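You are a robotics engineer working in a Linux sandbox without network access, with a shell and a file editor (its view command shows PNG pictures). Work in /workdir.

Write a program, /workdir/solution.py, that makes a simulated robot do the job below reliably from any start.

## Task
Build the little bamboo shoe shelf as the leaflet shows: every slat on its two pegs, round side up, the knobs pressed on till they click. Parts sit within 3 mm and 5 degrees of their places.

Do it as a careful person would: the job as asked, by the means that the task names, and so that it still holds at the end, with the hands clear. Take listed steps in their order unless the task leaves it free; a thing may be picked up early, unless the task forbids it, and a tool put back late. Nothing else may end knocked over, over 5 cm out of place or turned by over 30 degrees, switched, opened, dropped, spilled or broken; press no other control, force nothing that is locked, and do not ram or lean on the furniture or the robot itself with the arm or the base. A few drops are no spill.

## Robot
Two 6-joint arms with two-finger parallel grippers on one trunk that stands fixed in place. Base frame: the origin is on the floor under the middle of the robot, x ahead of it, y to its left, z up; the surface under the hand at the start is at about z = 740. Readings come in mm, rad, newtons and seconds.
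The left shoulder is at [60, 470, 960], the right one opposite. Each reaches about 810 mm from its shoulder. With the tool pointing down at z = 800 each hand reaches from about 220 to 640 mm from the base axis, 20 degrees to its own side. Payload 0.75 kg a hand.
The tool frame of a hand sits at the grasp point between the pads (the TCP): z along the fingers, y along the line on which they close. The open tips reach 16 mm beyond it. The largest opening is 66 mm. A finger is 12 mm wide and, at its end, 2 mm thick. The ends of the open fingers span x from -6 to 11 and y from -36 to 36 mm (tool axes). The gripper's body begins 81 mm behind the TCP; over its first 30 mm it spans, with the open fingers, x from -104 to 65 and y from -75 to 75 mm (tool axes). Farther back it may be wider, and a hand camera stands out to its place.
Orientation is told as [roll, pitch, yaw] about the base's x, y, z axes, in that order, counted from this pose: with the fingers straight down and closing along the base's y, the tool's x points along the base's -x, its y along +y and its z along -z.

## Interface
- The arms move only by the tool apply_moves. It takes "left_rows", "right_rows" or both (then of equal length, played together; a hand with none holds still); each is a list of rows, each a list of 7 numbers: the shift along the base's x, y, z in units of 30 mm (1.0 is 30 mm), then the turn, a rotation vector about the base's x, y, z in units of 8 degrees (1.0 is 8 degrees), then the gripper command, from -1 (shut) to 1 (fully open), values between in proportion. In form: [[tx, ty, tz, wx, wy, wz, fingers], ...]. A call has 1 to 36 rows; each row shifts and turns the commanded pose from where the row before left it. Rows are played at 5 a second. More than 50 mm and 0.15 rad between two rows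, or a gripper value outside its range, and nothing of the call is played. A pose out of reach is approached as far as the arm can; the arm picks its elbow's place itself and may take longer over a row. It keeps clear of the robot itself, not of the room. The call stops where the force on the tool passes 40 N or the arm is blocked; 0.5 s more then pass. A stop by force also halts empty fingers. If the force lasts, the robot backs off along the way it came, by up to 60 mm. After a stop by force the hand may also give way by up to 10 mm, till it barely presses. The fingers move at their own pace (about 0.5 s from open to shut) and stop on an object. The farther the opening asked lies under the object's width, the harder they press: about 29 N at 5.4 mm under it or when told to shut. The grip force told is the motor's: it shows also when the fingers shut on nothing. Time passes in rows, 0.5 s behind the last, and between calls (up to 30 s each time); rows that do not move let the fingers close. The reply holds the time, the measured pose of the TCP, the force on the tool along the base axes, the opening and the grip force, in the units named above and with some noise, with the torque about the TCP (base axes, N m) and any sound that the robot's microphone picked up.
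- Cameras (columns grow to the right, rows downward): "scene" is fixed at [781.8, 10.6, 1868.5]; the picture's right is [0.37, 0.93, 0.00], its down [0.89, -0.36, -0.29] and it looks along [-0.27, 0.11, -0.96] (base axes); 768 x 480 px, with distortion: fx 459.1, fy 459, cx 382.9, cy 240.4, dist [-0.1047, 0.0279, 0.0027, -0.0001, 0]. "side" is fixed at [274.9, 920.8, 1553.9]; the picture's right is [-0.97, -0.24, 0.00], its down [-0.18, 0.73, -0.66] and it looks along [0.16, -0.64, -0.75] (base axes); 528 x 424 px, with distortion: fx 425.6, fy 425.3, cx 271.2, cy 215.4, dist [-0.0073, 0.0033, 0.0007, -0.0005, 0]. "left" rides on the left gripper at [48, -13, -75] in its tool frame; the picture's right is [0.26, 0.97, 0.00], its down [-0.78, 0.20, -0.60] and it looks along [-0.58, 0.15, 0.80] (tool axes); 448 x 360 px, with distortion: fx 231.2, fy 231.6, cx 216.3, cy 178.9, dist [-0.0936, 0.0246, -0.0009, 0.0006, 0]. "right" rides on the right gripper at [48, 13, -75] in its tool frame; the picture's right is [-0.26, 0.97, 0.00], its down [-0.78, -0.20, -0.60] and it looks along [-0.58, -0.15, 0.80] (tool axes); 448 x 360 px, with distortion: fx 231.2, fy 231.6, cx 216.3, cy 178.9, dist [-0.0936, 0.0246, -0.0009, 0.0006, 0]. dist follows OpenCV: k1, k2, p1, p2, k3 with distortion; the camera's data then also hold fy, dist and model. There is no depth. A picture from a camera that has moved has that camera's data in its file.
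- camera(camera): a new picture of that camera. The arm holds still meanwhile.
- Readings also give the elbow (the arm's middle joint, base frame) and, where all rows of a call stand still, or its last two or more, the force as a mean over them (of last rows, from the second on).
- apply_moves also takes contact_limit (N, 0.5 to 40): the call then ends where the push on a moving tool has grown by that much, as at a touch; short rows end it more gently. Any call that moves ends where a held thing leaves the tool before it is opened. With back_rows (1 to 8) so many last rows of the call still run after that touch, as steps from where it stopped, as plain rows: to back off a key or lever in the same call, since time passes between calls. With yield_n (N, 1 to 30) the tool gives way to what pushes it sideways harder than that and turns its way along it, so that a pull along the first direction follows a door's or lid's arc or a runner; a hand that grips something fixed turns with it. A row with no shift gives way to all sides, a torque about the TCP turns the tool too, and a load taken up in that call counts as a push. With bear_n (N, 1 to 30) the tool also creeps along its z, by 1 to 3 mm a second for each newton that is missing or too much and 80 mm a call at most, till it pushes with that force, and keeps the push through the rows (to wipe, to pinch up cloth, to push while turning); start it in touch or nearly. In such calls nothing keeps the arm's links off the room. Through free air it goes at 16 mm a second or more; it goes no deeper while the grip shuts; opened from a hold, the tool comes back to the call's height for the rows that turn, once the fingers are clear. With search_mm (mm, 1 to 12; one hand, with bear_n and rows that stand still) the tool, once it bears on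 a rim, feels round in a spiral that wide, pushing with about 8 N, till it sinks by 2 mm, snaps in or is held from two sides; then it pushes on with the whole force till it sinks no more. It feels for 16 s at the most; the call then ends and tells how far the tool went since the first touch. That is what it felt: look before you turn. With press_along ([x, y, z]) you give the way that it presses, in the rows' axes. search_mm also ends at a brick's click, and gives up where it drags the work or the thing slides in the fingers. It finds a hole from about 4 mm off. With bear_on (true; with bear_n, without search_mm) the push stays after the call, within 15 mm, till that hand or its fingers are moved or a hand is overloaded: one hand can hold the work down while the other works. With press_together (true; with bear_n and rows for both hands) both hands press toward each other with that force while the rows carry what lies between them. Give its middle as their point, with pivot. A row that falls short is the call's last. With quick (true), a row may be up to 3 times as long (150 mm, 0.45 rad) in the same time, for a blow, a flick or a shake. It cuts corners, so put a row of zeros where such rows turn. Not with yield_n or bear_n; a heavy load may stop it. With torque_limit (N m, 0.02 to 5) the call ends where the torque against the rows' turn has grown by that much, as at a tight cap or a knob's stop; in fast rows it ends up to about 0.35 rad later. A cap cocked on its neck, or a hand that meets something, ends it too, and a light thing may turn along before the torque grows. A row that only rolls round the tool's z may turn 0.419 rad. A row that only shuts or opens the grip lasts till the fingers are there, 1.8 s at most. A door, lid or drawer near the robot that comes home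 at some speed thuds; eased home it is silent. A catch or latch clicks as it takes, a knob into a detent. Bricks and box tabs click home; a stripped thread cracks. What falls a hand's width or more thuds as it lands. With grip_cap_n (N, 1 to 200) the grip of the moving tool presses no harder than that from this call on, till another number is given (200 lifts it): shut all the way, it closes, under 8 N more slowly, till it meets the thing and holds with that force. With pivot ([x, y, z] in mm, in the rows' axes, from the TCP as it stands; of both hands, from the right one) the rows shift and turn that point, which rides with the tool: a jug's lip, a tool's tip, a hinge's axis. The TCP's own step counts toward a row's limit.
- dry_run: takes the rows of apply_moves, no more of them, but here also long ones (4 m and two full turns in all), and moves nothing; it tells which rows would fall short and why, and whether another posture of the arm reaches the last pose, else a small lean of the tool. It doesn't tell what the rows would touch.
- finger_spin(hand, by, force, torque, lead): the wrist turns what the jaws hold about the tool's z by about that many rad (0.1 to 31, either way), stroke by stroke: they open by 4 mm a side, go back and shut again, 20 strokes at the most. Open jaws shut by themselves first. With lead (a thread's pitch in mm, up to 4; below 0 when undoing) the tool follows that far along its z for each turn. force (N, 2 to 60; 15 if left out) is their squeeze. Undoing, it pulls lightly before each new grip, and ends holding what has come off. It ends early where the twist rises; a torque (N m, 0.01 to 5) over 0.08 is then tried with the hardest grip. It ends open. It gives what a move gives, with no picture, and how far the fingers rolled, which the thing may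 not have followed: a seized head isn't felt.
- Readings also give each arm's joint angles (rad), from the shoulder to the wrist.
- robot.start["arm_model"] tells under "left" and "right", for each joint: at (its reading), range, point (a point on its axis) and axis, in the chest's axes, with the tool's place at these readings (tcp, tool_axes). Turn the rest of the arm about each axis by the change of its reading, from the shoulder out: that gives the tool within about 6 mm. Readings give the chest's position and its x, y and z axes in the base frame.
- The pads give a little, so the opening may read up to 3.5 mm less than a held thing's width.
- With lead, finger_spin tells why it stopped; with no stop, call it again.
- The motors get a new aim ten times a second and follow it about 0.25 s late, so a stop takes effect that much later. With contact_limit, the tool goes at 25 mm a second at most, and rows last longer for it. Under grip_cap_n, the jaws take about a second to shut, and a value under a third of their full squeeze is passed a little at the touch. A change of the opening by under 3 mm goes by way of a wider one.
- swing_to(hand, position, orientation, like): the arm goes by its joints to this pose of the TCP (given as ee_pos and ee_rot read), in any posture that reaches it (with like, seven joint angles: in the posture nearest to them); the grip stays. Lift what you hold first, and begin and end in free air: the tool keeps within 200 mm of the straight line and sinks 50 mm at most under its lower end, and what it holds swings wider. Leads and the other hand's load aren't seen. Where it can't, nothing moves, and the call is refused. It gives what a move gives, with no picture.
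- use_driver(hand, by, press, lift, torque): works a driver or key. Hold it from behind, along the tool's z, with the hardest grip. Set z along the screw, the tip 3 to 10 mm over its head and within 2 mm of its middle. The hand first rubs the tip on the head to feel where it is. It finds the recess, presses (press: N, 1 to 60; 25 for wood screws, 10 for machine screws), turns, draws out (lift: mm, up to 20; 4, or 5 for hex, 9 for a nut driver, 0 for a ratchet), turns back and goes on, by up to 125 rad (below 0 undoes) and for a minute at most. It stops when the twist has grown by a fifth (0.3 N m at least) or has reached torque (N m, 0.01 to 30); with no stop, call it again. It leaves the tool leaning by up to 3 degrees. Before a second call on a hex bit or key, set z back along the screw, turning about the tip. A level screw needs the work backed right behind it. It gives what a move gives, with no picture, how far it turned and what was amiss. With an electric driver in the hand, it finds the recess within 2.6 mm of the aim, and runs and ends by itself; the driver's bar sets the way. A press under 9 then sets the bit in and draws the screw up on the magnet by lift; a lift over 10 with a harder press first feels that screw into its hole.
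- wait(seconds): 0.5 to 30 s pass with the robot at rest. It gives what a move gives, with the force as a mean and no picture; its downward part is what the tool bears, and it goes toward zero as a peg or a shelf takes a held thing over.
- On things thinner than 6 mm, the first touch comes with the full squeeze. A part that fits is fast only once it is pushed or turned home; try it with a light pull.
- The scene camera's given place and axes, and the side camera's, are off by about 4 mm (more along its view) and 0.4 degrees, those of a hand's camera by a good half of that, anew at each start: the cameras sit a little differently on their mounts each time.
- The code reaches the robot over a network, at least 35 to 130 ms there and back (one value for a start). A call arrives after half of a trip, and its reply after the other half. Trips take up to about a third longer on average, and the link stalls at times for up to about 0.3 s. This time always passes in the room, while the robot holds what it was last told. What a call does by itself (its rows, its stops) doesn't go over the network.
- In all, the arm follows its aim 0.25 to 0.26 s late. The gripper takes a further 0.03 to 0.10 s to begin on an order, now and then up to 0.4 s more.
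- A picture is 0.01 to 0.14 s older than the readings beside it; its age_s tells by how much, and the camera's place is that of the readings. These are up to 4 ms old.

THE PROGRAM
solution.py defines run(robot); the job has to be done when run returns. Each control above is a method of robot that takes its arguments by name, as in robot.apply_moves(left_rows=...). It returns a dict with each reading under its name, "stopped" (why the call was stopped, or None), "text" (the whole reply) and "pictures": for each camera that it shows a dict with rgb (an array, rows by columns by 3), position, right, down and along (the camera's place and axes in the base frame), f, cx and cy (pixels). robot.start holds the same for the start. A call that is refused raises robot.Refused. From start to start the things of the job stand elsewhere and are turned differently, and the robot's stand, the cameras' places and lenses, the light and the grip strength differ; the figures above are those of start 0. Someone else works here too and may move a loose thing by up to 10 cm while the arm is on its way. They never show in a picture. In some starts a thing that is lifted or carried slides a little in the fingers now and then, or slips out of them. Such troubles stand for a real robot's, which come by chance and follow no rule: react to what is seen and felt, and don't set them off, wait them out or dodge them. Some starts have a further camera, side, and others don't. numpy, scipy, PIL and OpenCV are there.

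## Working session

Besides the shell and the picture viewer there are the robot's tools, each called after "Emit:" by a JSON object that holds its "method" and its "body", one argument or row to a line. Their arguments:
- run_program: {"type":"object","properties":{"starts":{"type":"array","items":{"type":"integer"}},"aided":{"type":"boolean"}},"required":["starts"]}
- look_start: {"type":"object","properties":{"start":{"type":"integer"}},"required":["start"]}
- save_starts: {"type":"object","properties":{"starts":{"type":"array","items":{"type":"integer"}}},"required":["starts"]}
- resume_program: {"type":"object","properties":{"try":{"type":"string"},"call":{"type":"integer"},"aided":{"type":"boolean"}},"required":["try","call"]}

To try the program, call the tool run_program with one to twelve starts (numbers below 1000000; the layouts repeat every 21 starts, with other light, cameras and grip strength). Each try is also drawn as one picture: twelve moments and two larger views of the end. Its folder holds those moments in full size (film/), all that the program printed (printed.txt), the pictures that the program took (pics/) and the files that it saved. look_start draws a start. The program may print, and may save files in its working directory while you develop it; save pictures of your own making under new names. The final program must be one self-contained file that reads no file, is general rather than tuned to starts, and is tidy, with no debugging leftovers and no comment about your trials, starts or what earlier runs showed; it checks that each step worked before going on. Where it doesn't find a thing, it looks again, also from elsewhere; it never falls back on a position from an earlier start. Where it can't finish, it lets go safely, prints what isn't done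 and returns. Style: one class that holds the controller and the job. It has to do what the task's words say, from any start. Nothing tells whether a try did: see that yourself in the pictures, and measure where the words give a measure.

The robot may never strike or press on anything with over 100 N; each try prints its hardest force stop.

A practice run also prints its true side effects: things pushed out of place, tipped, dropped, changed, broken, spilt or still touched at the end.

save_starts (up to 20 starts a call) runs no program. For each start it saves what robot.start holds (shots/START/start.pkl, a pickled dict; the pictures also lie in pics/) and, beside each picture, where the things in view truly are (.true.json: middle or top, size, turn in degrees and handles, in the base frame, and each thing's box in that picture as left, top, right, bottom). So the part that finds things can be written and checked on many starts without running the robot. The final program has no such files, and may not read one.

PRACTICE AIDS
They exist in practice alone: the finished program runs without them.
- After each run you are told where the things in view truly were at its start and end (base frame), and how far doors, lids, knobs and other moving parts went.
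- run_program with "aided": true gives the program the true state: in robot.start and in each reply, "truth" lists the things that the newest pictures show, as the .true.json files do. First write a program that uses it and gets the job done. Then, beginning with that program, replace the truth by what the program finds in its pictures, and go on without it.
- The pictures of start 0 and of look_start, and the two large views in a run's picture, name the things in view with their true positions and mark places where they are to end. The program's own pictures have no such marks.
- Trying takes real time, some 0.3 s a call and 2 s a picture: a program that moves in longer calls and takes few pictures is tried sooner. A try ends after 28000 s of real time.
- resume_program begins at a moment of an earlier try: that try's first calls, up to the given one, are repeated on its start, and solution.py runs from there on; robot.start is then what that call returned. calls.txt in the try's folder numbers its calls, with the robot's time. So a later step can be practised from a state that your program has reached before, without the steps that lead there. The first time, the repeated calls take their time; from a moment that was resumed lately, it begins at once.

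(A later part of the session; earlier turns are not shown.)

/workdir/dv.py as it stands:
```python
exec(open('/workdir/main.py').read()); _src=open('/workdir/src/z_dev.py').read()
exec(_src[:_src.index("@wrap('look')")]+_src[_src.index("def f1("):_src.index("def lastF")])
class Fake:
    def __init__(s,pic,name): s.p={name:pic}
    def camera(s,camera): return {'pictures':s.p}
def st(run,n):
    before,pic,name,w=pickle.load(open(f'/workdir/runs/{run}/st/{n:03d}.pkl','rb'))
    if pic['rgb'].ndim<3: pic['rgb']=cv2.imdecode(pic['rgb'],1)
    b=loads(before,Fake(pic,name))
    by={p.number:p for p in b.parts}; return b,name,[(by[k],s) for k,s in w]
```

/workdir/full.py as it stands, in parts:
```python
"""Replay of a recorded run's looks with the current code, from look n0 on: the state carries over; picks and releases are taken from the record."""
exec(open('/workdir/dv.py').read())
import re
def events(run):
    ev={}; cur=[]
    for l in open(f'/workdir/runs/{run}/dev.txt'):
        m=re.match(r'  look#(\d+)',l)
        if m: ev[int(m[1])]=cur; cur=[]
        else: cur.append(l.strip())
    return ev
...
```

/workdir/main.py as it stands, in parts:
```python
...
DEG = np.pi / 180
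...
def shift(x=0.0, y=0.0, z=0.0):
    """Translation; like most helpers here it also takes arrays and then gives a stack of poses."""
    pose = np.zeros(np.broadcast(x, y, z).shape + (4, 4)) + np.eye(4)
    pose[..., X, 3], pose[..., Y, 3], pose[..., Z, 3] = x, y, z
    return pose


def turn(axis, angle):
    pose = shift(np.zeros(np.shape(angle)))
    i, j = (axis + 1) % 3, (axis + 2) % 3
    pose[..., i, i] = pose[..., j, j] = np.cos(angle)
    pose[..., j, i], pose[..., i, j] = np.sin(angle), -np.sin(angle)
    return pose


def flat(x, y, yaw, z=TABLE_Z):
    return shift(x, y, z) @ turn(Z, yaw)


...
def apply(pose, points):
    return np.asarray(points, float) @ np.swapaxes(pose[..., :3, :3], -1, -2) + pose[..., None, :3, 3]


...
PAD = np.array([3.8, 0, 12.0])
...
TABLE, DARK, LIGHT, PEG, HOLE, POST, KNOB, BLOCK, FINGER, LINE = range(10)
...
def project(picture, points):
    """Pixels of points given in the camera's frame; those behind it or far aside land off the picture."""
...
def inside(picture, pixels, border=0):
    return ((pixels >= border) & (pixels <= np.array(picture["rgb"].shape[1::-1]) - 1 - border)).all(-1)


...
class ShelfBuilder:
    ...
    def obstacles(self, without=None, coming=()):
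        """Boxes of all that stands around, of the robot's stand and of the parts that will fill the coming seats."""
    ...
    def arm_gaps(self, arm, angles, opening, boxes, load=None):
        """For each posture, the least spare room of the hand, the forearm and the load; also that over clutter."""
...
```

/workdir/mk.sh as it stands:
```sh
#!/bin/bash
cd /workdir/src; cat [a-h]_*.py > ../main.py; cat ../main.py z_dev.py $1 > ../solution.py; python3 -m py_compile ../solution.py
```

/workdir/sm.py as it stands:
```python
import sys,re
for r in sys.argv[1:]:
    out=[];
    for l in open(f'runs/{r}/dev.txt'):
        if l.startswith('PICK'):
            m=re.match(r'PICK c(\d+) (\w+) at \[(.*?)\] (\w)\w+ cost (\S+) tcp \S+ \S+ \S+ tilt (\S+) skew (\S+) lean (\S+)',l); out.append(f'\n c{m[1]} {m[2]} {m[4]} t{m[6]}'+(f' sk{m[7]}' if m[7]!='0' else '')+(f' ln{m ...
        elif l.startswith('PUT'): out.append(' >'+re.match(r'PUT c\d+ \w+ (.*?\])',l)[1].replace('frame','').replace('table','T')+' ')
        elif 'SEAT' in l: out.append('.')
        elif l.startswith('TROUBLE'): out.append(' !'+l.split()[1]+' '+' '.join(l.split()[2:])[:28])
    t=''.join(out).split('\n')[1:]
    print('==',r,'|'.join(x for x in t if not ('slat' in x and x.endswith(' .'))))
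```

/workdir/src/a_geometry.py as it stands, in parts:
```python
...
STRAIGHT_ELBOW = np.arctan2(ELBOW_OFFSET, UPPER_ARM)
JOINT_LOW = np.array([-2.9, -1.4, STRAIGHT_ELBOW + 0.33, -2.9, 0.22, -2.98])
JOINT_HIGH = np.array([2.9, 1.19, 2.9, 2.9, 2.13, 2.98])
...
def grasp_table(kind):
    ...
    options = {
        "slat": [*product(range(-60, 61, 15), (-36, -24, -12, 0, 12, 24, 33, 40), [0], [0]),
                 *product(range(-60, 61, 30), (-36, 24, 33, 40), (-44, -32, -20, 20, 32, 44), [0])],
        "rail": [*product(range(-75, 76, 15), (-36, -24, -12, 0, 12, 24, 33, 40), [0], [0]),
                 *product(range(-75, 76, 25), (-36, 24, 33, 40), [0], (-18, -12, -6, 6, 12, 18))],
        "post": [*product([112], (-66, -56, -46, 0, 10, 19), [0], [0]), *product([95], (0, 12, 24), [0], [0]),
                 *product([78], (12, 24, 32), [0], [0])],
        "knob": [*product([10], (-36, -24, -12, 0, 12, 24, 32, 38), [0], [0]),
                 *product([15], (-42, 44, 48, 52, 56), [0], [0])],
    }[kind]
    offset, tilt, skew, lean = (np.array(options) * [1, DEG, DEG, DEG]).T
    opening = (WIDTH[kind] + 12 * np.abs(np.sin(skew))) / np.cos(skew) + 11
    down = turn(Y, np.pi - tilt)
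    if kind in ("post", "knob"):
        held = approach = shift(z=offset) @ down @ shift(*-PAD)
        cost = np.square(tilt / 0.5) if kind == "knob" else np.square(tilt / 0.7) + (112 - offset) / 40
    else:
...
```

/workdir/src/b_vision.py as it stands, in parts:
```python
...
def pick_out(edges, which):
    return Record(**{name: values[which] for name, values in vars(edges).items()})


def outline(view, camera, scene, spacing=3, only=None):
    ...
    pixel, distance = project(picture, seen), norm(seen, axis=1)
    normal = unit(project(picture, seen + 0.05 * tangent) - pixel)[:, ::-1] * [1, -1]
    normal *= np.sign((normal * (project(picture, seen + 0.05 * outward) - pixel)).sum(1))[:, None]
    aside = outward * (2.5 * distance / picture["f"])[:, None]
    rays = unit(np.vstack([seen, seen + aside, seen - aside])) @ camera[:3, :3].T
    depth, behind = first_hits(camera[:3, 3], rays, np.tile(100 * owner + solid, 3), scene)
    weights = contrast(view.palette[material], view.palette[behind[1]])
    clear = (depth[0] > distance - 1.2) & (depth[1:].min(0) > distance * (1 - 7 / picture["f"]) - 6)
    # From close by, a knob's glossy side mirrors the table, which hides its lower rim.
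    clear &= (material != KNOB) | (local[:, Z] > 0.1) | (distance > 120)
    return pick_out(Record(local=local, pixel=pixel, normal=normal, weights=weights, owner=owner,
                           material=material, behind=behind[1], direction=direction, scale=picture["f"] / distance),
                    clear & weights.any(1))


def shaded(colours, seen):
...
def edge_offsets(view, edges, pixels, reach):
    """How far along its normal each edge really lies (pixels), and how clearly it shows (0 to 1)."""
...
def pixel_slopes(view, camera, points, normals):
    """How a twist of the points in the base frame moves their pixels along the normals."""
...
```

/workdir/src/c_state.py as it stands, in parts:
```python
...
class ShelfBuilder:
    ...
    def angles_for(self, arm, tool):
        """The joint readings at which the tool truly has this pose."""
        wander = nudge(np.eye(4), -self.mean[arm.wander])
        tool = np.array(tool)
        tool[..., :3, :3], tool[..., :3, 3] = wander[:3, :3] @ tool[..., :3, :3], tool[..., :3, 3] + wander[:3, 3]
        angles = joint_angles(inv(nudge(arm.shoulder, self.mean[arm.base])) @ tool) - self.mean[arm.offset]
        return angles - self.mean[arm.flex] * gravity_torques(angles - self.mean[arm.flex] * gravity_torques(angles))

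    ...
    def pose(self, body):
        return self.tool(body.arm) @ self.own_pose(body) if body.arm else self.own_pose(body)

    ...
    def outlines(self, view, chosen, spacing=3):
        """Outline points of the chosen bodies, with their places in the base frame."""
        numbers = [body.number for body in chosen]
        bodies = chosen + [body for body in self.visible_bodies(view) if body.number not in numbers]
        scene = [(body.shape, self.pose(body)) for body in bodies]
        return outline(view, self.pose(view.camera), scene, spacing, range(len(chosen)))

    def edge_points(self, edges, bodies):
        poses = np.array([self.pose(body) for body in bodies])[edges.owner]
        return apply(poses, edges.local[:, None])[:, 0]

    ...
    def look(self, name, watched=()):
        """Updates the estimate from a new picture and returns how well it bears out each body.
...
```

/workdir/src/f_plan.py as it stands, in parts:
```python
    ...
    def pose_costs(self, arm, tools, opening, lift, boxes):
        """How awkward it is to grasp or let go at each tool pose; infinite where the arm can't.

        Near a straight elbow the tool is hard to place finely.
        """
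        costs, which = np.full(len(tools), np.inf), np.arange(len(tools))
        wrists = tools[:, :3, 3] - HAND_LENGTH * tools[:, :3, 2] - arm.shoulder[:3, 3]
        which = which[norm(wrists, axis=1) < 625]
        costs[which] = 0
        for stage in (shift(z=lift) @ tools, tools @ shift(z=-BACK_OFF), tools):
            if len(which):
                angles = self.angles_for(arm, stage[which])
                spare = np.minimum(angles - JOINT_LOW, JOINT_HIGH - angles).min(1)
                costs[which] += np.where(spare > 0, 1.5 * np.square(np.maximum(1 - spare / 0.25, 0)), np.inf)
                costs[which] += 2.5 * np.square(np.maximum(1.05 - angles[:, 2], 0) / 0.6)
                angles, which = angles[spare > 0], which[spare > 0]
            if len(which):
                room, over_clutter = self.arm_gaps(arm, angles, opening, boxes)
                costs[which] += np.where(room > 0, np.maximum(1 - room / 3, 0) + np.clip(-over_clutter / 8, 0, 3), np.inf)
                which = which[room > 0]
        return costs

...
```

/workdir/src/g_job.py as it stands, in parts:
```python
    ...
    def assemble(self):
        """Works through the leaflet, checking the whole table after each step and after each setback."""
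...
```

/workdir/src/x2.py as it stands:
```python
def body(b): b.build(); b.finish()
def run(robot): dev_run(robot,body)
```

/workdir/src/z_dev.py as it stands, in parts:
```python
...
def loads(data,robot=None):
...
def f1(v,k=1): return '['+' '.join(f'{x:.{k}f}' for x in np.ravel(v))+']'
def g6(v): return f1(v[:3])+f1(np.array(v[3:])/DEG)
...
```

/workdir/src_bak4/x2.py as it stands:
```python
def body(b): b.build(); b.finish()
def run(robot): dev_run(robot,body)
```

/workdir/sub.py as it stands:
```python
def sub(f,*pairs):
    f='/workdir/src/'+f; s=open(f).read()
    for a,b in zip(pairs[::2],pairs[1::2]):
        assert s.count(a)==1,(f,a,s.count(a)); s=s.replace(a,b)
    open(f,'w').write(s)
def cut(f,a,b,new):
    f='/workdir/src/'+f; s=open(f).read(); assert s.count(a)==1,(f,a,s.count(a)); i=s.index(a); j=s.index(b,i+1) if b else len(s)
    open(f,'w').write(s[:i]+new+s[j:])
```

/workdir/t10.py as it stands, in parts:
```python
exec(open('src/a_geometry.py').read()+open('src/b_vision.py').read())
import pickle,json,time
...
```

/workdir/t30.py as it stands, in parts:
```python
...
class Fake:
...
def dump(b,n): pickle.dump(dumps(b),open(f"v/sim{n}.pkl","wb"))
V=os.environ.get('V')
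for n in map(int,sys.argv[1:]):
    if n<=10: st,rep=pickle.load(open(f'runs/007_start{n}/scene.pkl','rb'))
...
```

View /workdir/v/a.png

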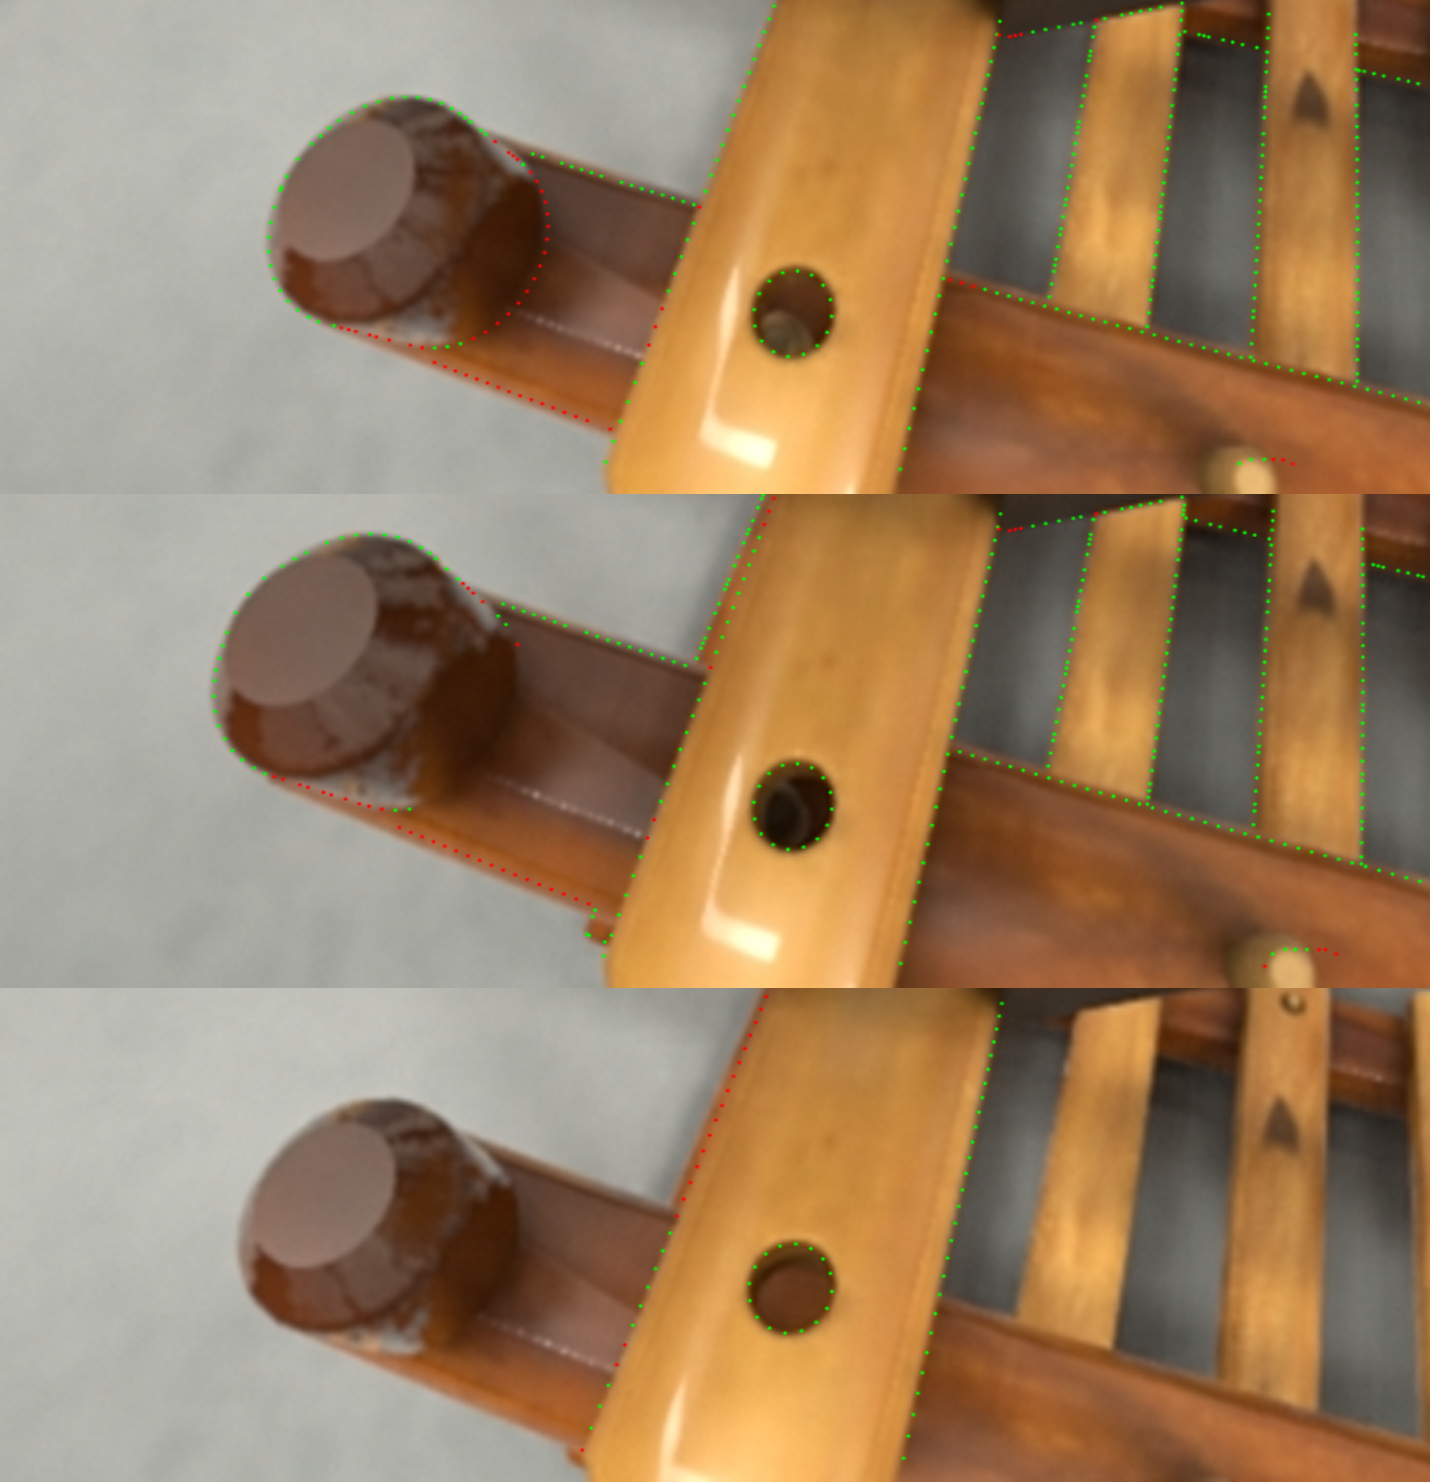

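```bash
cd /workdir && export OMP_NUM_THREADS=1 && cat > t71.py <<'EOF'
exec(open('/workdir/dv.py').read())
import re,random
random.seed(int(sys.argv[1])); ims=[]
for run in sys.argv[2:]:
    T=open(f'runs/{run}/dev.txt').read(); T=T[[m.start() for m in re.finditer(r'PICK c\d+ slat',T)][-5]:]
    ns=[int(x) for x in re.findall(r'look#(\d+) c\d+ (?:left|right) .*frame23',T)]; random.shuffle(ns); got=0
    for n in ns:
        b,name,w=st(run,n); v=b.look(name,w); C=inv(b.pose(v.camera))
        for seat in b.steps[2]:
            if not seat.part: continue
            P=apply(C@b.pose(seat.part),[[0,k*50,27] for k in range(-2,3)]); pix=project(v.picture,P); k=[i for i in range(5) if inside(v.picture,pix[i],22) and norm(P[i])<130 and not b.steps[4][i].part]
            e=b.outlines(v,[seat.part],1.5); 
            k=[i for i in k if (norm(e.pixel[e.material!=DARK]-pix[i],axis=1)<15).sum()>8]
            if not k: continue
            c=pix[k[0]].astype(int); s=4
            im=np.clip(v.image*1.1,0,255).astype(np.uint8)[c[1]-21:c[1]+21,c[0]-21:c[0]+21][:,:,::-1]; im=cv2.resize(im,None,fx=s,fy=s,interpolation=cv2.INTER_CUBIC)
            for u in e.pixel: cv2.circle(im,tuple(int(round(((x+.5)*s-.5)*8)) for x in u-c+[21,21]),5,(0,255,0),-1,cv2.LINE_AA,3)
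            im=im[::-1,::-1].copy(); cv2.putText(im,f'{run[-2:]}:{n}',(2,12),0,.4,(0,255,255),1); ims.append(im); got+=1; break
        if got==4: break
while len(ims)%10: ims.append(ims[0]*0)
cv2.imwrite('v/a.png',np.vstack([np.hstack(ims[i:i+10]) for i in range(0,len(ims),10)]))
EOF
time python3 t71.py 0 018_start{34,35,36,37,38,39,40,41,42,43}
```

```text
real	2m7.837s
user	2m6.303s
sys	0m1.283s
```

View /workdir/v/a.png

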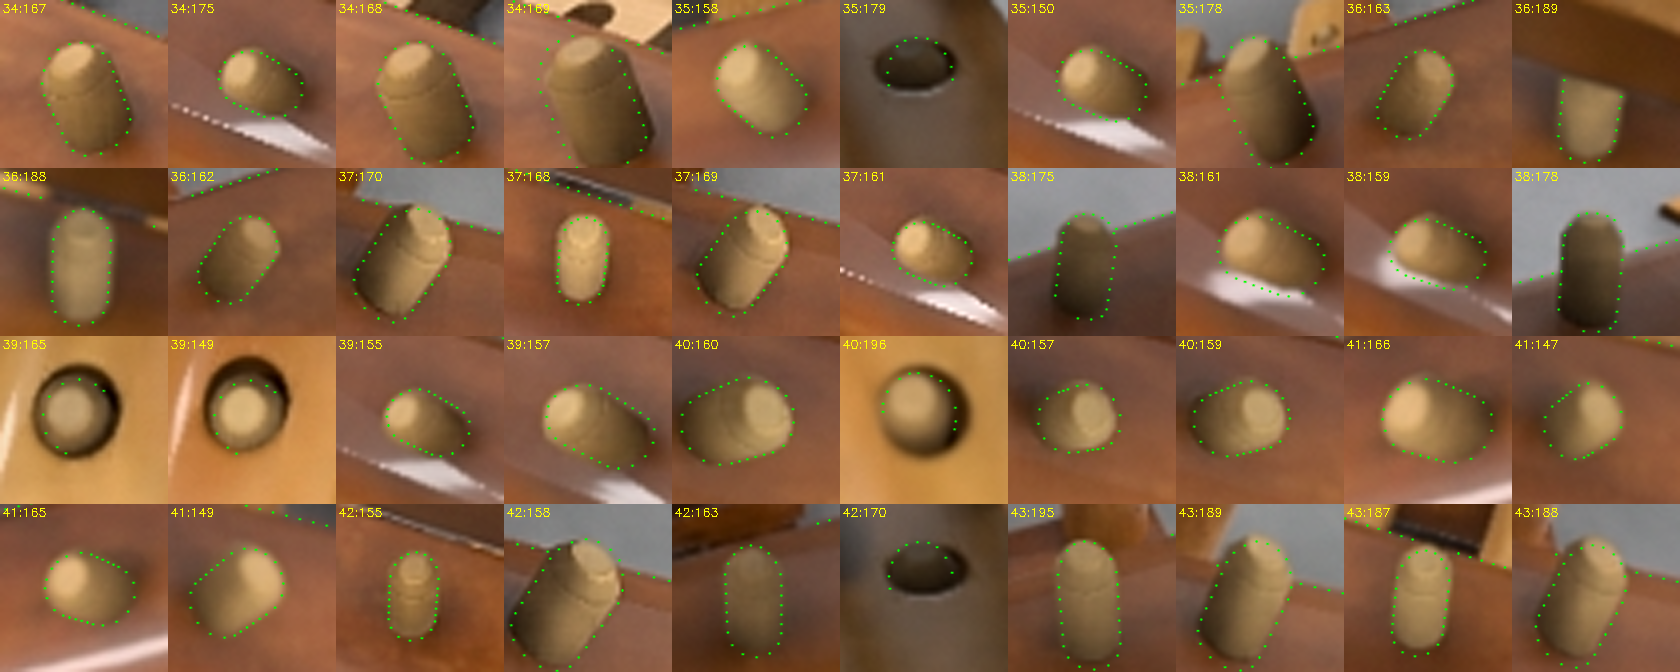

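```bash
cd /workdir && export OMP_NUM_THREADS=1 && cat > e.py <<'EOF'
from sub import *
sub('b_vision.py','''    # From close by, a knob's glossy side mirrors the table, which hides its lower rim.
    clear &= (material != KNOB) | (local[:, Z] > 0.1) | (distance > 120)
''','''    # From close by, a knob's glossy side mirrors the table, which hides its lower rim.
    clear &= weights.any(1) & ((material != KNOB) | (local[:, Z] > 0.1) | (distance > 120))
    # Against a rail, one side of a peg can't be told from its shading.
    group = np.unique(100 * owner + solid, return_inverse=True)[1]
    lopsided = np.hypot(*(np.bincount(group, clear * way) for way in normal.T)) > 0.6 * np.bincount(group, clear)
    clear &= ~lopsided[group] | (material != PEG) | (behind[1] != DARK)
''','''scale=picture["f"] / distance),
                    clear & weights.any(1))''','''scale=picture["f"] / distance), clear)''')
EOF
python3 e.py && ./mk.sh x2.py && cat > t72.py <<'EOF'
exec(open('/workdir/dv.py').read())
import re,random
random.seed(0); R=[]
for run in sys.argv[2:]:
    T=open(f'runs/{run}/dev.txt').read(); T=T[[m.start() for m in re.finditer(r'PICK c\d+ rail',T)][-1]:]
    ns=[int(x) for x in re.findall(r'look#(\d+) c\d+ (?:left|right) .*frame23',T)]; random.shuffle(ns)
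    for n in ns[:14]:
        b,name,w=st(run,n); v=b.look(name,w); C=b.pose(v.camera)
        for seat in b.steps[2]:
            p=seat.part
            if not p: continue
            e=b.outlines(v,[p],2); e=pick_out(e,(e.material==DARK)&(e.scale>1.6))
            if len(e.owner)<20: continue
            pix,sl=pixel_slopes(v,C,b.edge_points(e,[p]),e.normal); off,cl=edge_offsets(v,e,pix,np.maximum(3,1.5*e.scale))
            R.append(np.c_[e.local,e.direction,off/e.scale,cl,e.behind])
pickle.dump(np.vstack(R),open(sys.argv[1],'wb'))
EOF
(python3 t72.py q1.pkl 018_start{34,35,36,37,38} & python3 t72.py q2.pkl 018_start{39,40,41,42,43}; wait); python3 - <<'EOF'
import pickle,numpy as np
R=np.vstack([pickle.load(open(f'/workdir/q{k}.pkl','rb')) for k in (1,2)]); R=R[R[:,5]>.3]
for z in np.unique(R[R[:,3]==1,2].round(1)):
    o=[]
    for a,b in zip((0,25,50,75,100,115,130,145),(25,50,75,100,115,130,145,162)):
        m=(R[:,3]==1)&(R[:,2].round(1)==z)&(abs(R[:,1])>=a)&(abs(R[:,1])<b); o.append(f'{np.median(R[m,4]):5.2f}({m.sum():4d})' if m.sum()>10 else ' '*11)
    print(z,*o)
m=R[:,3]!=1; print('ends',np.median(R[m,4]),m.sum())
EOF
```

```text
0.6  0.33( 443)  0.25( 320)  0.13( 186)  0.04( 141)  0.13(  58)  0.57(  40)  0.60(  59)  0.60( 119)
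13.5  0.10( 548)  0.13( 657)  0.38( 344)  0.40( 450)  0.51( 276)  0.49( 376)  0.36( 359)  0.41( 155)
16.2 -0.01( 456)  0.02( 469)  0.06( 281)  0.04( 324)  0.09(  91)  0.12( 183)  0.11( 139)  0.05(  44)
17.3                                                                                                
ends -0.00987007915471526 338
```

```bash
cd /workdir && export OMP_NUM_THREADS=1 && (python3 full.py 018_start44 147 165 > o1.txt & python3 full.py 018_start40 140 200 > o2.txt; wait; tail -13 o1.txt; grep -B1 " C " o2.txt | grep -v "^--"); grep -B12 "TROUBLE 535" runs/018_start40/dev.txt | cut -c1-200
```

```text
153 l   0.99 [0.6 -0.7]0.2 [0.8 -0.3]0.5 slat[13.8 152.1 -130.1 12.1 133.2 -130.3]
154 l   0.88 [0.3 -0.0]-0.0/0.81 [0.8 -0.2]0.5/0.85 slat[1.2 -3.5 25.0 1.2 -2.5 24.7]
155 l   0.88 [0.4 -0.0]-0.1/0.83 [0.8 -0.1]0.5/0.80 slat[0.7 -3.1 25.8 0.7 0.2 25.5]
156 l   0.90 [0.4 0.0]-0.1/0.77 [0.8 -0.1]0.5/0.94 slat[-0.0 -2.9 14.8 0.0 0.2 14.7]
157 l C 0.91 [3.3 -0.3]0.3/0.82 [2.5 -0.7]-0.0/0.91 slat[-0.1 -3.4 12.0 -0.5 0.1 1.0]
158 l   0.87 [0.5 -0.4]0.3/0.82 [0.6 -0.3]0.5/0.87 slat[3.7 -3.3 30.5 3.3 0.4 19.2]
159 l   0.87 [0.8 -0.3]0.4/0.79 [0.6 -0.3]0.5/0.87 slat[4.1 -2.4 13.7 4.2 0.1 13.7]
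160 l   0.89 [0.8 -0.8]0.4/0.84 [0.6 -0.2]0.6/0.93 slat[1.4 -1.8 13.7 1.4 1.0 14.1]
161 l C 0.89 [3.0 -1.0]0.4/0.85 [2.6 -0.7]0.1/1.00 slat[1.5 -2.0 10.8 1.3 -0.3 3.2]
162 l   0.85 [0.7 -0.8]0.5/0.89 [0.4 0.2]0.6/1.00 slat[4.9 -2.6 29.5 4.6 -1.8 18.9]
163 l   0.89 [0.6 -1.2]0.5/0.86 [0.4 -0.0]0.6/1.00 slat[3.1 -2.3 12.1 3.1 0.0 12.3]
164 l   0.90 [0.6 -1.2]0.4/0.90 [0.3 -0.1]0.5/1.00 slat[1.5 -2.3 13.2 1.5 0.5 12.2]
165 l C 0.91 [1.8 -1.2]0.3/0.90 [1.4 -0.4]-0.2/1.00 slat[2.2 -3.3 11.5 2.2 0.2 11.4]
141 l   0.95 [-0.3 -0.5]-0.4/0.76 [-0.6 -2.9]-0.3/0.96 
142 l C 0.95 [-0.3 -0.4]-0.4/0.84 [-0.6 -2.8]-0.3/0.91 
144 l   0.95 [-0.3 -0.3]-0.4/1.00 [-0.5 -2.7]-0.4/0.99 
145 l C 0.92 [-0.2 -0.3]-0.4/0.88 [-0.4 -2.6]-0.4/0.87 
147 l   0.94 [-0.2 -0.2]-0.3/1.00 [-0.4 -2.5]-0.4/0.99 
148 l C 0.92 [-0.2 -0.2]-0.3/0.90 [-0.2 -2.4]-0.4/1.00 
151 l   0.90 [-0.3 -0.1]-0.3/0.60 [-0.3 -2.2]-0.3/1.00 
152 l C 0.92 [-0.2 -0.1]-0.3/0.86 [-0.2 -2.1]-0.4/0.96 
159 l   0.92 [-0.1 0.1]-0.3/0.86 [0.1 -0.5]-0.3/0.94 slat[-1.5 0.7 13.4 -1.5 1.1 13.7]
160 l C 0.91 [-0.1 -0.2]-0.5/0.87 [0.1 -1.1]-0.3/0.94 slat[-1.3 -0.5 2.1 -1.3 -0.6 1.2]
168 l   0.88 [0.4 -0.8]-0.2/0.81 [0.5 -1.2]-0.3/1.00 slat[0.6 -0.5 12.8 0.5 -5.0 13.4]
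169 l C 0.87 [0.2 -1.1]-0.2/0.81 [1.9 -2.2]0.4/1.00 slat[1.4 -0.6 2.1 1.0 -5.0 10.3]
171 l   0.88 [0.3 -1.0]-0.2/0.83 [0.7 -2.2]-0.0/1.00 slat[0.1 -0.7 13.3 0.1 -0.4 14.5]
172 l C 0.90 [-0.0 -1.1]-0.2/0.83 [1.1 -2.0]0.2/0.98 slat[0.3 -0.4 0.3 0.3 0.4 0.3]
179 l   0.86 [0.4 -0.7]-0.1/0.46 [0.8 -1.2]-0.2/0.97 slat[-0.4 -0.8 14.8 -0.4 -0.2 15.1]
180 l C 0.89 [0.4 -0.6]-0.2/0.92 [0.2 -1.4]-0.4/1.00 slat[-0.7 0.4 1.0 -0.7 0.5 0.9]
187 r   0.84 [0.4 -0.7]-0.3/0.96 [0.8 -1.5]-0.2/1.00 slat[0.3 -0.4 14.9 0.3 0.2 14.9]
188 r C 0.86 [2.3 -0.1]-0.3/0.95 [2.5 -1.1]-0.1/0.86 slat[-1.2 0.2 1.8 -1.1 0.1 -1.7]
195 r   0.86 [0.4 -0.6]-0.2/1.00 [0.9 -1.8]-0.4/0.70 slat[-0.8 0.2 14.9 -0.8 0.1 15.9]
196 r C 0.82 [1.7 -0.6]-0.4/1.00 [1.7 -1.9]-0.4/0.67 slat[-0.1 -0.9 -1.2 -0.1 -0.8 -0.2]
    ease c523-527 [-0.8 -1.7 -9.3]>[-0.2 -1.1 1.9][-0.1 -0.7 0.6][-0.6 -0.7 0.9][0.9 -0.9 1.1][0.1 -0.1 -0.1]
  look#159 c528 left agree 0.93 n14 frame23:1.00/0.77/63 slat38:0.86/0.68/188 1.4s
   load moved [0.2 -0.0 -0.3][0.0 0.2 0.1] open 22.1
    to c529 [0.9 -0.8 -8.1][0.1 -0.2 -0.0] left [-1.2 -0.6 -1.1][-0.2 -0.2 -0.1] F[-2 2 1]
    to c530 [-1.2 -0.6 -7.4][-0.2 -0.2 -0.1] left [-0.3 1.1 -2.2][0.0 0.3 -0.0] F[9 -7 13]
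   SEAT off [0.3 -1.1 1.1 0.3 -1.1 1.7] F[9 -7 13]
  look#160 c532 left agree 0.90 n14 frame23:0.92/0.67/65 slat38:0.86/0.62/187 4.1s
   load moved [0.0 0.0 0.2][-0.0 0.9 0.1] open 22.1
   opening 34 c533 -> 34.0 0.1
    to c534 [-1.1 -0.3 55.0][0.0 0.0 0.0] left [-1.7 2.4 -6.6][0.3 0.2 -0.2] F[4 -3 -4]
  look#161 c535 left agree 0.90 n14 slat38:0.92/0.64/172 2.0s
   sight moved [-0.0 2.2 1.7][0.8 1.7 2.1] seat [0.4 -1.3 1.6][0.8 1.7 0.1]
TROUBLE 535 a slat hasn't gone home
```

```bash
cd /workdir && export OMP_NUM_THREADS=1 && ls runs/018_start33/*.pkl | tr '\n' ' '; python3 sm.py 018_start33; cat > t73.py <<'EOF'
exec(open('/workdir/dv.py').read())
b=loads(pickle.load(open(sys.argv[1],'rb'))); arm=b.arms[0]
print(arm.shoulder[:3,3],'offset',f1(b.mean[arm.offset],3),'flex',f1(b.mean[arm.flex],4),'base',g6(b.mean[arm.base]))
print([(p.kind[0],f1(b.pose(p)[:2,3],0)) for p in b.parts if not p.lost and not p.seat and p.kind!='slat'],[f1(x[0][:3,3],0) for x in b.leaflets])
k=max((p for p in b.parts if p.kind=='knob'),key=lambda p:norm(b.pose(p)[:2,3]-arm.shoulder[:2,3]) if b.pose(p)[0,3]>690 else 0); P=b.pose(k)[:3,3]; d=P-arm.shoulder[:3,3]; az=np.arctan2(d[1],d[0]); print(P,norm(d[:2]))
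for h,short in ((15,0),(17,0),(17,3)):
  for tilt in (44,48,52,54,56,58,60):
    for yaw in (0,15):
        T=flat(*P[:2],az+yaw*DEG)@shift(-short,0,h)@turn(Y,np.pi-tilt*DEG)@shift(*-PAD); q=b.angles_for(arm,T); q2=b.angles_for(arm,T@shift(z=-55)); q3=b.angles_for(arm,shift(z=38)@T)
        print(h,short,tilt,yaw,f1(q,2),'back',f1(q2[[3,4]],2),'up',f1(q3[[3,4]],2),f1(b.arm_gaps(arm,q[None],34,b.obstacles(k))[0]),f1(b.arm_gaps(arm,q2[None],34,b.obstacles(k))[0]))
EOF
python3 t73.py $(ls runs/018_start33/b0*.pkl | sed -n 6p)
```

```text
runs/018_start33/b0024.pkl runs/018_start33/b0048.pkl runs/018_start33/b0075.pkl runs/018_start33/b0099.pkl runs/018_start33/b0125.pkl runs/018_start33/b0155.pkl runs/018_start33/b0172.pkl runs/018_start33/b0191.pkl runs/018_start33/b0213.pkl runs/018_start33/b0247.pkl runs/018_start33/b0272.pkl runs/018_start33/b0297.pkl runs/018_start33/b0324.pkl runs/018_start33/b0351.pkl runs/018_start33/b0384.pkl runs/018_start33/b0408.pkl runs/018_start33/b0432.pkl runs/018_start33/calls.pkl runs/018_start33/end.pkl runs/018_start33/scene.pkl == 018_start33  c172 knob44 r t24 >T[362 85 0] .| c191 rail30 l t24 ln12 >T[475 142 -0] .| c213 post25 l t-46 >[68 -145 18] .| c247 post26 l t19 >[-68 -145 18] .| c272 post27 l t10 >[68 145 18] .| c297 post28 l t10 >[-68 145 18] .| c324 rail30 l t-24 >[68 0 146] .| c351 rail29 l t0 >[-68 0 146] .| c384 knob44 l t-24 >[68 145 166] .| c408 knob41 r t-36 >[-68 -145 166] .| c432 knob43 r t-42 >[68 -145 166] . !453 no knob can be brought to it !458 no knob can be brought to it !459 no knob can be brought to it !460 no knob can be brought to it !461 no knob can be brought to it !462 no knob can be brought to it !463 no knob can be brought to it !464 no knob can be brought to it !465 no knob can be brought to it !466 no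 knob can be brought to it !467 no knob can be brought to it !468 no knob can be brought to it !469 no knob can be brought to it !470 no knob can be brought to it
[ 60. 470. 960.] offset [-0.002 -0.000 -0.001 0.018 -0.032 -0.017] flex [0.0000 -0.0001 -0.0005 -0.0089 0.0018 0.0000] base [-8.0 7.2 -1.5][0.3 -0.0 -0.0]
[('f', '[475 142]'), ('h', '[619 435]'), ('r', '[316 150]'), ('r', '[612 139]'), ('k', '[681 -167]'), ('k', '[698 125]'), ('k', '[669 -87]'), ('k', '[579 -113]')] ['[822 66 871]', '[765 -595 871]']
[697.94 125.1  740.17] 725.2038641751225
15 0 44 0 [-0.50 1.26 0.61 -0.02 0.55 0.01] back [-0.02 0.39] up [-0.02 0.60] [-5.5] [19.2]
15 0 44 15 [-0.56 1.31 0.49 0.36 0.67 -0.54] back [0.51 0.52] up [0.34 0.71] [-3.0] [18.3]
15 0 48 0 [-0.50 1.21 0.74 -0.02 0.39 0.01] back [-0.01 0.25] up [-0.02 0.44] [-11.1] [8.7]
15 0 48 15 [-0.57 1.25 0.65 0.51 0.53 -0.69] back [0.74 0.42] up [0.47 0.57] [-7.0] [7.7]
15 0 52 0 [-0.50 1.18 0.83 -0.01 0.25 0.00] back [0.00 0.11] up [-0.01 0.30] [-14.8] [-1.9]
15 0 52 15 [-0.57 1.22 0.75 0.73 0.42 -0.91] back [1.07 0.35] up [0.66 0.46] [-9.9] [-3.1]
15 0 54 0 [-0.50 1.17 0.87 -0.01 0.19 0.00] back [0.11 0.05] up [-0.01 0.23] [-15.1] [-7.1]
15 0 54 15 [-0.57 1.21 0.79 0.88 0.39 -1.06] back [1.28 0.34] up [0.79 0.41] [-13.0] [-8.5]
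15 0 56 0 [-0.50 1.17 0.91 0.00 0.12 -0.01] back [3.08 0.09] up [-0.01 0.17] [-18.2] [-12.4]
15 0 56 15 [-0.58 1.21 0.83 1.04 0.36 -1.22] back [1.49 0.34] up [0.94 0.38] [-15.8] [-14.0]
15 0 58 0 [-0.50 1.17 0.94 0.06 0.06 -0.06] back [3.10 0.15] up [0.01 0.11] [-21.8] [-17.7]
15 0 58 15 [-0.58 1.20 0.86 1.23 0.34 -1.41] back [1.68 0.35] up [1.11 0.36] [-17.8] [-19.4]
15 0 60 0 [-0.50 1.17 0.96 3.04 0.06 -3.05] back [3.11 0.21] up [0.14 0.05] [-24.5] [-23.0]
15 0 60 15 [-0.58 1.20 0.89 1.42 0.33 -1.61] back [1.86 0.38] up [1.29 0.34] [-18.3] [-24.7]
17 0 44 0 [-0.50 1.25 0.61 -0.02 0.55 0.01] back [-0.02 0.40] up [-0.02 0.60] [-3.6] [21.1]
17 0 44 15 [-0.56 1.31 0.49 0.36 0.67 -0.54] back [0.50 0.52] up [0.34 0.71] [-1.3] [20.3]
17 0 48 0 [-0.50 1.20 0.74 -0.02 0.39 0.01] back [-0.01 0.25] up [-0.02 0.44] [-9.4] [10.6]
17 0 48 15 [-0.57 1.25 0.65 0.51 0.53 -0.69] back [0.73 0.42] up [0.47 0.57] [-5.7] [9.7]
17 0 52 0 [-0.50 1.18 0.84 -0.01 0.25 0.00] back [-0.00 0.12] up [-0.01 0.30] [-13.8] [0.1]
17 0 52 15 [-0.57 1.22 0.75 0.73 0.42 -0.91] back [1.07 0.35] up [0.66 0.46] [-8.4] [-1.2]
17 0 54 0 [-0.50 1.17 0.88 -0.01 0.19 0.00] back [0.09 0.05] up [-0.01 0.24] [-14.8] [-5.1]
17 0 54 15 [-0.57 1.21 0.80 0.87 0.39 -1.05] back [1.27 0.34] up [0.78 0.42] [-11.2] [-6.6]
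17 0 56 0 [-0.50 1.16 0.91 0.00 0.12 -0.01] back [3.08 0.08] up [-0.01 0.17] [-16.2] [-10.4]
17 0 56 15 [-0.58 1.20 0.83 1.04 0.36 -1.22] back [1.48 0.34] up [0.93 0.38] [-14.2] [-12.0]
17 0 58 0 [-0.50 1.16 0.94 0.05 0.06 -0.06] back [3.10 0.15] up [0.01 0.11] [-19.8] [-15.7]
17 0 58 15 [-0.58 1.20 0.86 1.22 0.34 -1.41] back [1.68 0.35] up [1.10 0.36] [-16.7] [-17.4]
17 0 60 0 [-0.50 1.16 0.96 3.04 0.06 -3.04] back [3.11 0.21] up [0.11 0.05] [-23.5] [-21.0]
17 0 60 15 [-0.58 1.20 0.89 1.42 0.34 -1.60] back [1.85 0.38] up [1.29 0.34] [-18.1] [-22.7]
17 3 44 0 [-0.50 1.23 0.65 -0.02 0.53 0.01] back [-0.02 0.39] up [-0.02 0.58] [-2.7] [20.6]
17 3 44 15 [-0.56 1.28 0.55 0.38 0.65 -0.56] back [0.52 0.51] up [0.35 0.69] [0.3] [19.6]
17 3 48 0 [-0.50 1.19 0.78 -0.02 0.37 0.01] back [-0.01 0.24] up [-0.02 0.43] [-7.9] [10.3]
17 3 48 15 [-0.57 1.23 0.69 0.53 0.51 -0.72] back [0.75 0.41] up [0.49 0.55] [-3.5] [9.0]
17 3 52 0 [-0.50 1.16 0.87 -0.01 0.24 0.00] back [0.00 0.10] up [-0.01 0.29] [-11.5] [0.1]
17 3 52 15 [-0.57 1.20 0.79 0.76 0.41 -0.94] back [1.09 0.35] up [0.68 0.45] [-6.9] [-1.6]
17 3 54 0 [-0.50 1.16 0.90 -0.01 0.17 -0.00] back [0.25 0.04] up [-0.01 0.22] [-12.3] [-5.1]
17 3 54 15 [-0.58 1.19 0.83 0.91 0.38 -1.09] back [1.30 0.34] up [0.81 0.41] [-9.8] [-6.9]
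17 3 56 0 [-0.50 1.15 0.94 0.01 0.11 -0.01] back [3.09 0.09] up [-0.00 0.16] [-15.8] [-10.4]
17 3 56 15 [-0.58 1.19 0.86 1.08 0.35 -1.26] back [1.51 0.34] up [0.96 0.37] [-12.3] [-12.1]
17 3 58 0 [-0.50 1.15 0.97 0.11 0.05 -0.12] back [3.10 0.16] up [0.01 0.10] [-19.1] [-15.7]
17 3 58 15 [-0.58 1.18 0.89 1.27 0.34 -1.45] back [1.70 0.35] up [1.14 0.35] [-14.2] [-17.4]
17 3 60 0 [-0.50 1.15 0.99 3.06 0.08 -3.07] back [3.11 0.22] up [0.48 0.04] [-21.5] [-21.1]
17 3 60 15 [-0.58 1.18 0.92 1.46 0.34 -1.65] back [1.87 0.38] up [1.33 0.34] [-15.2] [-22.7]
```

```bash
cd /workdir && export OMP_NUM_THREADS=1 && cat > t74.py <<'EOF'
exec(open('/workdir/dv.py').read())
import glob,json
for r in sorted(glob.glob('runs/01[78]_*')):
    n=int(r.split('start')[1]); b=loads(pickle.load(open(r+'/end.pkl','rb'))); arm=b.arms[0]
    T=[t for t in json.load(open(f'shots/{n%21}/pics/000_scene.true.json'))['things'] if t['name']=='shelf frame'][0]
    off=b.pose(b.frame)[:2,3]-T['centre'][:2]; P=np.array([699.5,116.5])+off; d=P-arm.shoulder[:2,3]; az=np.arctan2(d[1],d[0]); o=[]
    for tilt in (48,52,56):
        G=flat(*P,az)@shift(0,0,16)@turn(Y,np.pi-tilt*DEG)@shift(*-PAD); q=b.angles_for(arm,G); o.append(f1(q[[1,2,4]],2))
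    print(n,f1(arm.shoulder[:3,3],0),f1(off,0),'offset',f1(b.mean[arm.offset],3),*o)
EOF
python3 t74.py; grep -h knob runs/015_start12/dev.txt | head -3 | cut -c1-200
```

```text
21 [60 470 960] [4 1] offset [0.023 0.003 -0.002 -0.061 0.004 -0.016] [1.19 0.78 0.34] [1.17 0.87 0.20] [1.15 0.94 0.08]
22 [60 470 960] [2 3] offset [-0.004 0.021 -0.003 0.014 0.020 0.007] [1.17 0.82 0.30] [1.14 0.91 0.17] [1.13 0.97 0.04]
23 [60 470 960] [2 3] offset [0.008 0.005 -0.009 -0.033 -0.037 0.011] [1.22 0.71 0.41] [1.19 0.81 0.27] [1.18 0.89 0.14]
24 [60 470 960] [7 -6] offset [-0.008 0.004 0.011 0.002 -0.039 -0.009] [1.20 0.75 0.38] [1.18 0.84 0.25] [1.17 0.91 0.12]
25 [60 470 960] [3 -1] offset [-0.000 0.002 -0.002 -0.006 -0.001 0.029] [1.18 0.79 0.33] [1.16 0.88 0.20] [1.15 0.95 0.07]
26 [60 470 960] [-7 -8] offset [-0.009 -0.001 -0.010 0.005 0.017 0.031] [1.16 0.83 0.30] [1.14 0.92 0.17] [1.13 0.98 0.04]
27 [60 470 960] [-1 2] offset [0.003 -0.005 0.001 0.005 -0.004 0.066] [1.19 0.78 0.34] [1.16 0.87 0.20] [1.15 0.94 0.08]
28 [60 470 960] [-7 5] offset [0.007 0.000 -0.005 -0.012 -0.004 -0.007] [1.19 0.78 0.34] [1.17 0.87 0.21] [1.15 0.94 0.08]
29 [60 470 960] [-14 15] offset [0.020 -0.003 -0.009 -0.051 0.034 0.008] [1.04 1.09 0.15] [1.04 1.15 0.02] [1.03 1.20 0.03]
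30 [60 470 960] [6 -5] offset [0.015 0.005 0.001 -0.037 -0.021 -0.000] [1.22 0.72 0.39] [1.19 0.82 0.25] [1.17 0.89 0.12]
31 [60 470 960] [-7 3] offset [-0.022 -0.001 0.004 0.079 0.004 0.023] [1.16 0.83 0.31] [1.14 0.91 0.18] [1.13 0.98 0.05]
32 [60 470 960] [-1 -10] offset [-0.007 -0.002 -0.004 0.020 -0.016 -0.007] [1.18 0.80 0.35] [1.15 0.89 0.21] [1.14 0.96 0.08]
33 [60 470 960] [-2 8] offset [-0.003 -0.001 -0.002 0.019 -0.032 -0.017] [1.21 0.73 0.39] [1.18 0.83 0.25] [1.17 0.90 0.12]
34 [60 470 960] [1 -0] offset [0.008 0.007 -0.010 -0.010 0.061 0.023] [1.14 0.89 0.22] [1.12 0.97 0.09] [1.11 1.03 -0.03]
35 [60 470 960] [1 2] offset [-0.021 0.004 0.000 0.058 0.033 -0.002] [1.14 0.88 0.25] [1.12 0.95 0.12] [1.11 1.02 0.00]
36 [60 470 960] [3 -2] offset [0.013 -0.001 0.008 -0.047 -0.029 -0.017] [1.21 0.73 0.39] [1.19 0.83 0.25] [1.17 0.90 0.12]
37 [60 470 960] [-3 -3] offset [0.006 0.012 0.009 -0.026 -0.012 -0.070] [1.18 0.79 0.34] [1.16 0.88 0.20] [1.15 0.94 0.07]
38 [60 470 960] [4 9] offset [0.017 -0.001 -0.011 -0.027 0.016 -0.004] [1.19 0.79 0.32] [1.16 0.88 0.19] [1.15 0.95 0.06]
39 [60 470 960] [2 -1] offset [-0.004 0.006 -0.005 0.004 -0.033 0.008] [1.21 0.74 0.39] [1.18 0.84 0.25] [1.17 0.91 0.13]
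40 [60 470 960] [-3 -4] offset [-0.021 -0.007 0.003 0.067 -0.002 0.027] [1.17 0.83 0.31] [1.15 0.91 0.18] [1.14 0.97 0.05]
41 [60 470 960] [-4 1] offset [0.000 0.002 -0.003 0.000 -0.002 -0.020] [1.18 0.79 0.34] [1.16 0.88 0.20] [1.15 0.95 0.07]
42 [60 470 960] [1 -0] offset [0.023 0.001 -0.000 -0.061 0.003 -0.017] [1.19 0.78 0.34] [1.17 0.87 0.20] [1.15 0.94 0.08]
43 [60 470 960] [-1 -4] offset [-0.008 0.016 -0.002 0.018 0.019 0.005] [1.16 0.84 0.29] [1.14 0.92 0.15] [1.13 0.99 0.03]
44 [60 470 960] [-1 -5] offset [0.001 0.013 -0.014 -0.033 -0.037 0.014] [1.22 0.72 0.41] [1.19 0.82 0.27] [1.17 0.89 0.14]
```

```bash
cd /workdir && export OMP_NUM_THREADS=1 && cat > e.py <<'EOF'
from sub import *
sub('a_geometry.py','STRAIGHT_ELBOW + 0.33, -2.9, 0.22, -2.98])','STRAIGHT_ELBOW + 0.33, -2.9, 0.08, -2.98])',
'*product([15], (-42, 44, 48, 52, 56), [0], [0])]','*product([16], (-42, 44, 47, 50, 52, 54, 56), [0], [0])]')
sub('f_plan.py','''        Near a straight elbow the tool is hard to place finely.''','''        Near a straight elbow or wrist the tool is hard to place finely.''',
'''                costs[which] += 2.5 * np.square(np.maximum(1.05 - angles[:, 2], 0) / 0.6)
''','''                costs[which] += 2.5 * np.square(np.maximum(1.05 - angles[:, 2], 0) / 0.6)
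                costs[which] += np.interp(angles[:, 4], [0.08, 0.22, 0.4], [7, 1.2, 0])
''')
EOF
python3 e.py && ./mk.sh x2.py && tail -12 t30.py && cat > sim.py <<'EOF'
_s=open('/workdir/t30.py').read(); exec(_s[:_s.index("for n in map(int")])
for n in sys.argv[1:]:
    b=loads(pickle.load(open('runs/'+n,'rb'))); n='x'; b.__class__=Sim; b.n=0; b.robot=Fake(None); t=time.time()
    try: b.assemble()
    except KeyError: pass
    print('   moves',b.n,'time',round(time.time()-t),flush=True)
EOF
V=1 python3 sim.py 018_start33/b0155.pkl
```

```text
        k={'bamboo slat':'slat','top rail':'rail','shelf frame':'frame'}.get(T['name']); c=np.array(T['centre'][:2])
        if k and not any(p.kind==k and not p.lost and norm(b.pose(p)[:2,3]-c)<20 for p in b.parts):
            p=[p for p in b.parts if p.kind==k and p.lost]
            if p: b.set_pose(p[0],flat(*c,(T['yaw']+90)*DEG),ON_TABLE)
    print(n,'frame',f1(b.pose(b.frame)[:2,3],0),'lost',[p.kind for p in b.parts if p.lost],flush=True)
    if b.holder.lost: continue
    side = np.sign(b.pose(b.holder)[Y, 3] - b.pose(b.frame)[Y, 3]); b.steps[1].sort(key=lambda seat: (side * seat.place[Y, 3], -seat.place[X, 3]))
    while 1:
        try: b.assemble(); break
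        except Skip: pass
        except KeyError: break
    print('   moves',b.n,'time',round(time.time()-t),'MB',resource.getrusage(0).ru_maxrss//1024,flush=True)
   1 s[383 -292]R c9 t0 e2.2>T[402 -65 0] e1.4
   2 k[579 -113]R c7 t24 e1.1>T[362 85 0] e1.1
   3 r[612 139]L c13 t24 ln12 e0.9>T[472 475 35] e2.0
   4 p[640 355]L c1 t-46 e1.6>f[68 -145] e1.1
   5 p[626 409]L c0 t19 e1.2>f[-68 -145] e1.1
   6 p[611 464]L c0 t10 e1.1>f[68 145] e1.3
   7 p[596 518]L c0 t10 e1.2>f[-68 145] e1.9
   8 r[316 150]L c1 t-24 e2.1>f[68 0] e1.0
   9 r[472 475]L c0 t0 e1.8>f[-68 0] e1.4
   10 k[362 85]L c1 t-24 e1.6>f[68 145] e1.5
   11 k[681 -167]R c2 t-36 e1.0>f[-68 -145] e1.6
   12 k[669 -87]R c4 t-42 e0.9>f[68 -145] e1.2
   TROUBLE no knob can be brought to its place k[669 -87]R c4 t-42 e0.9
   moves 12 time 55
```

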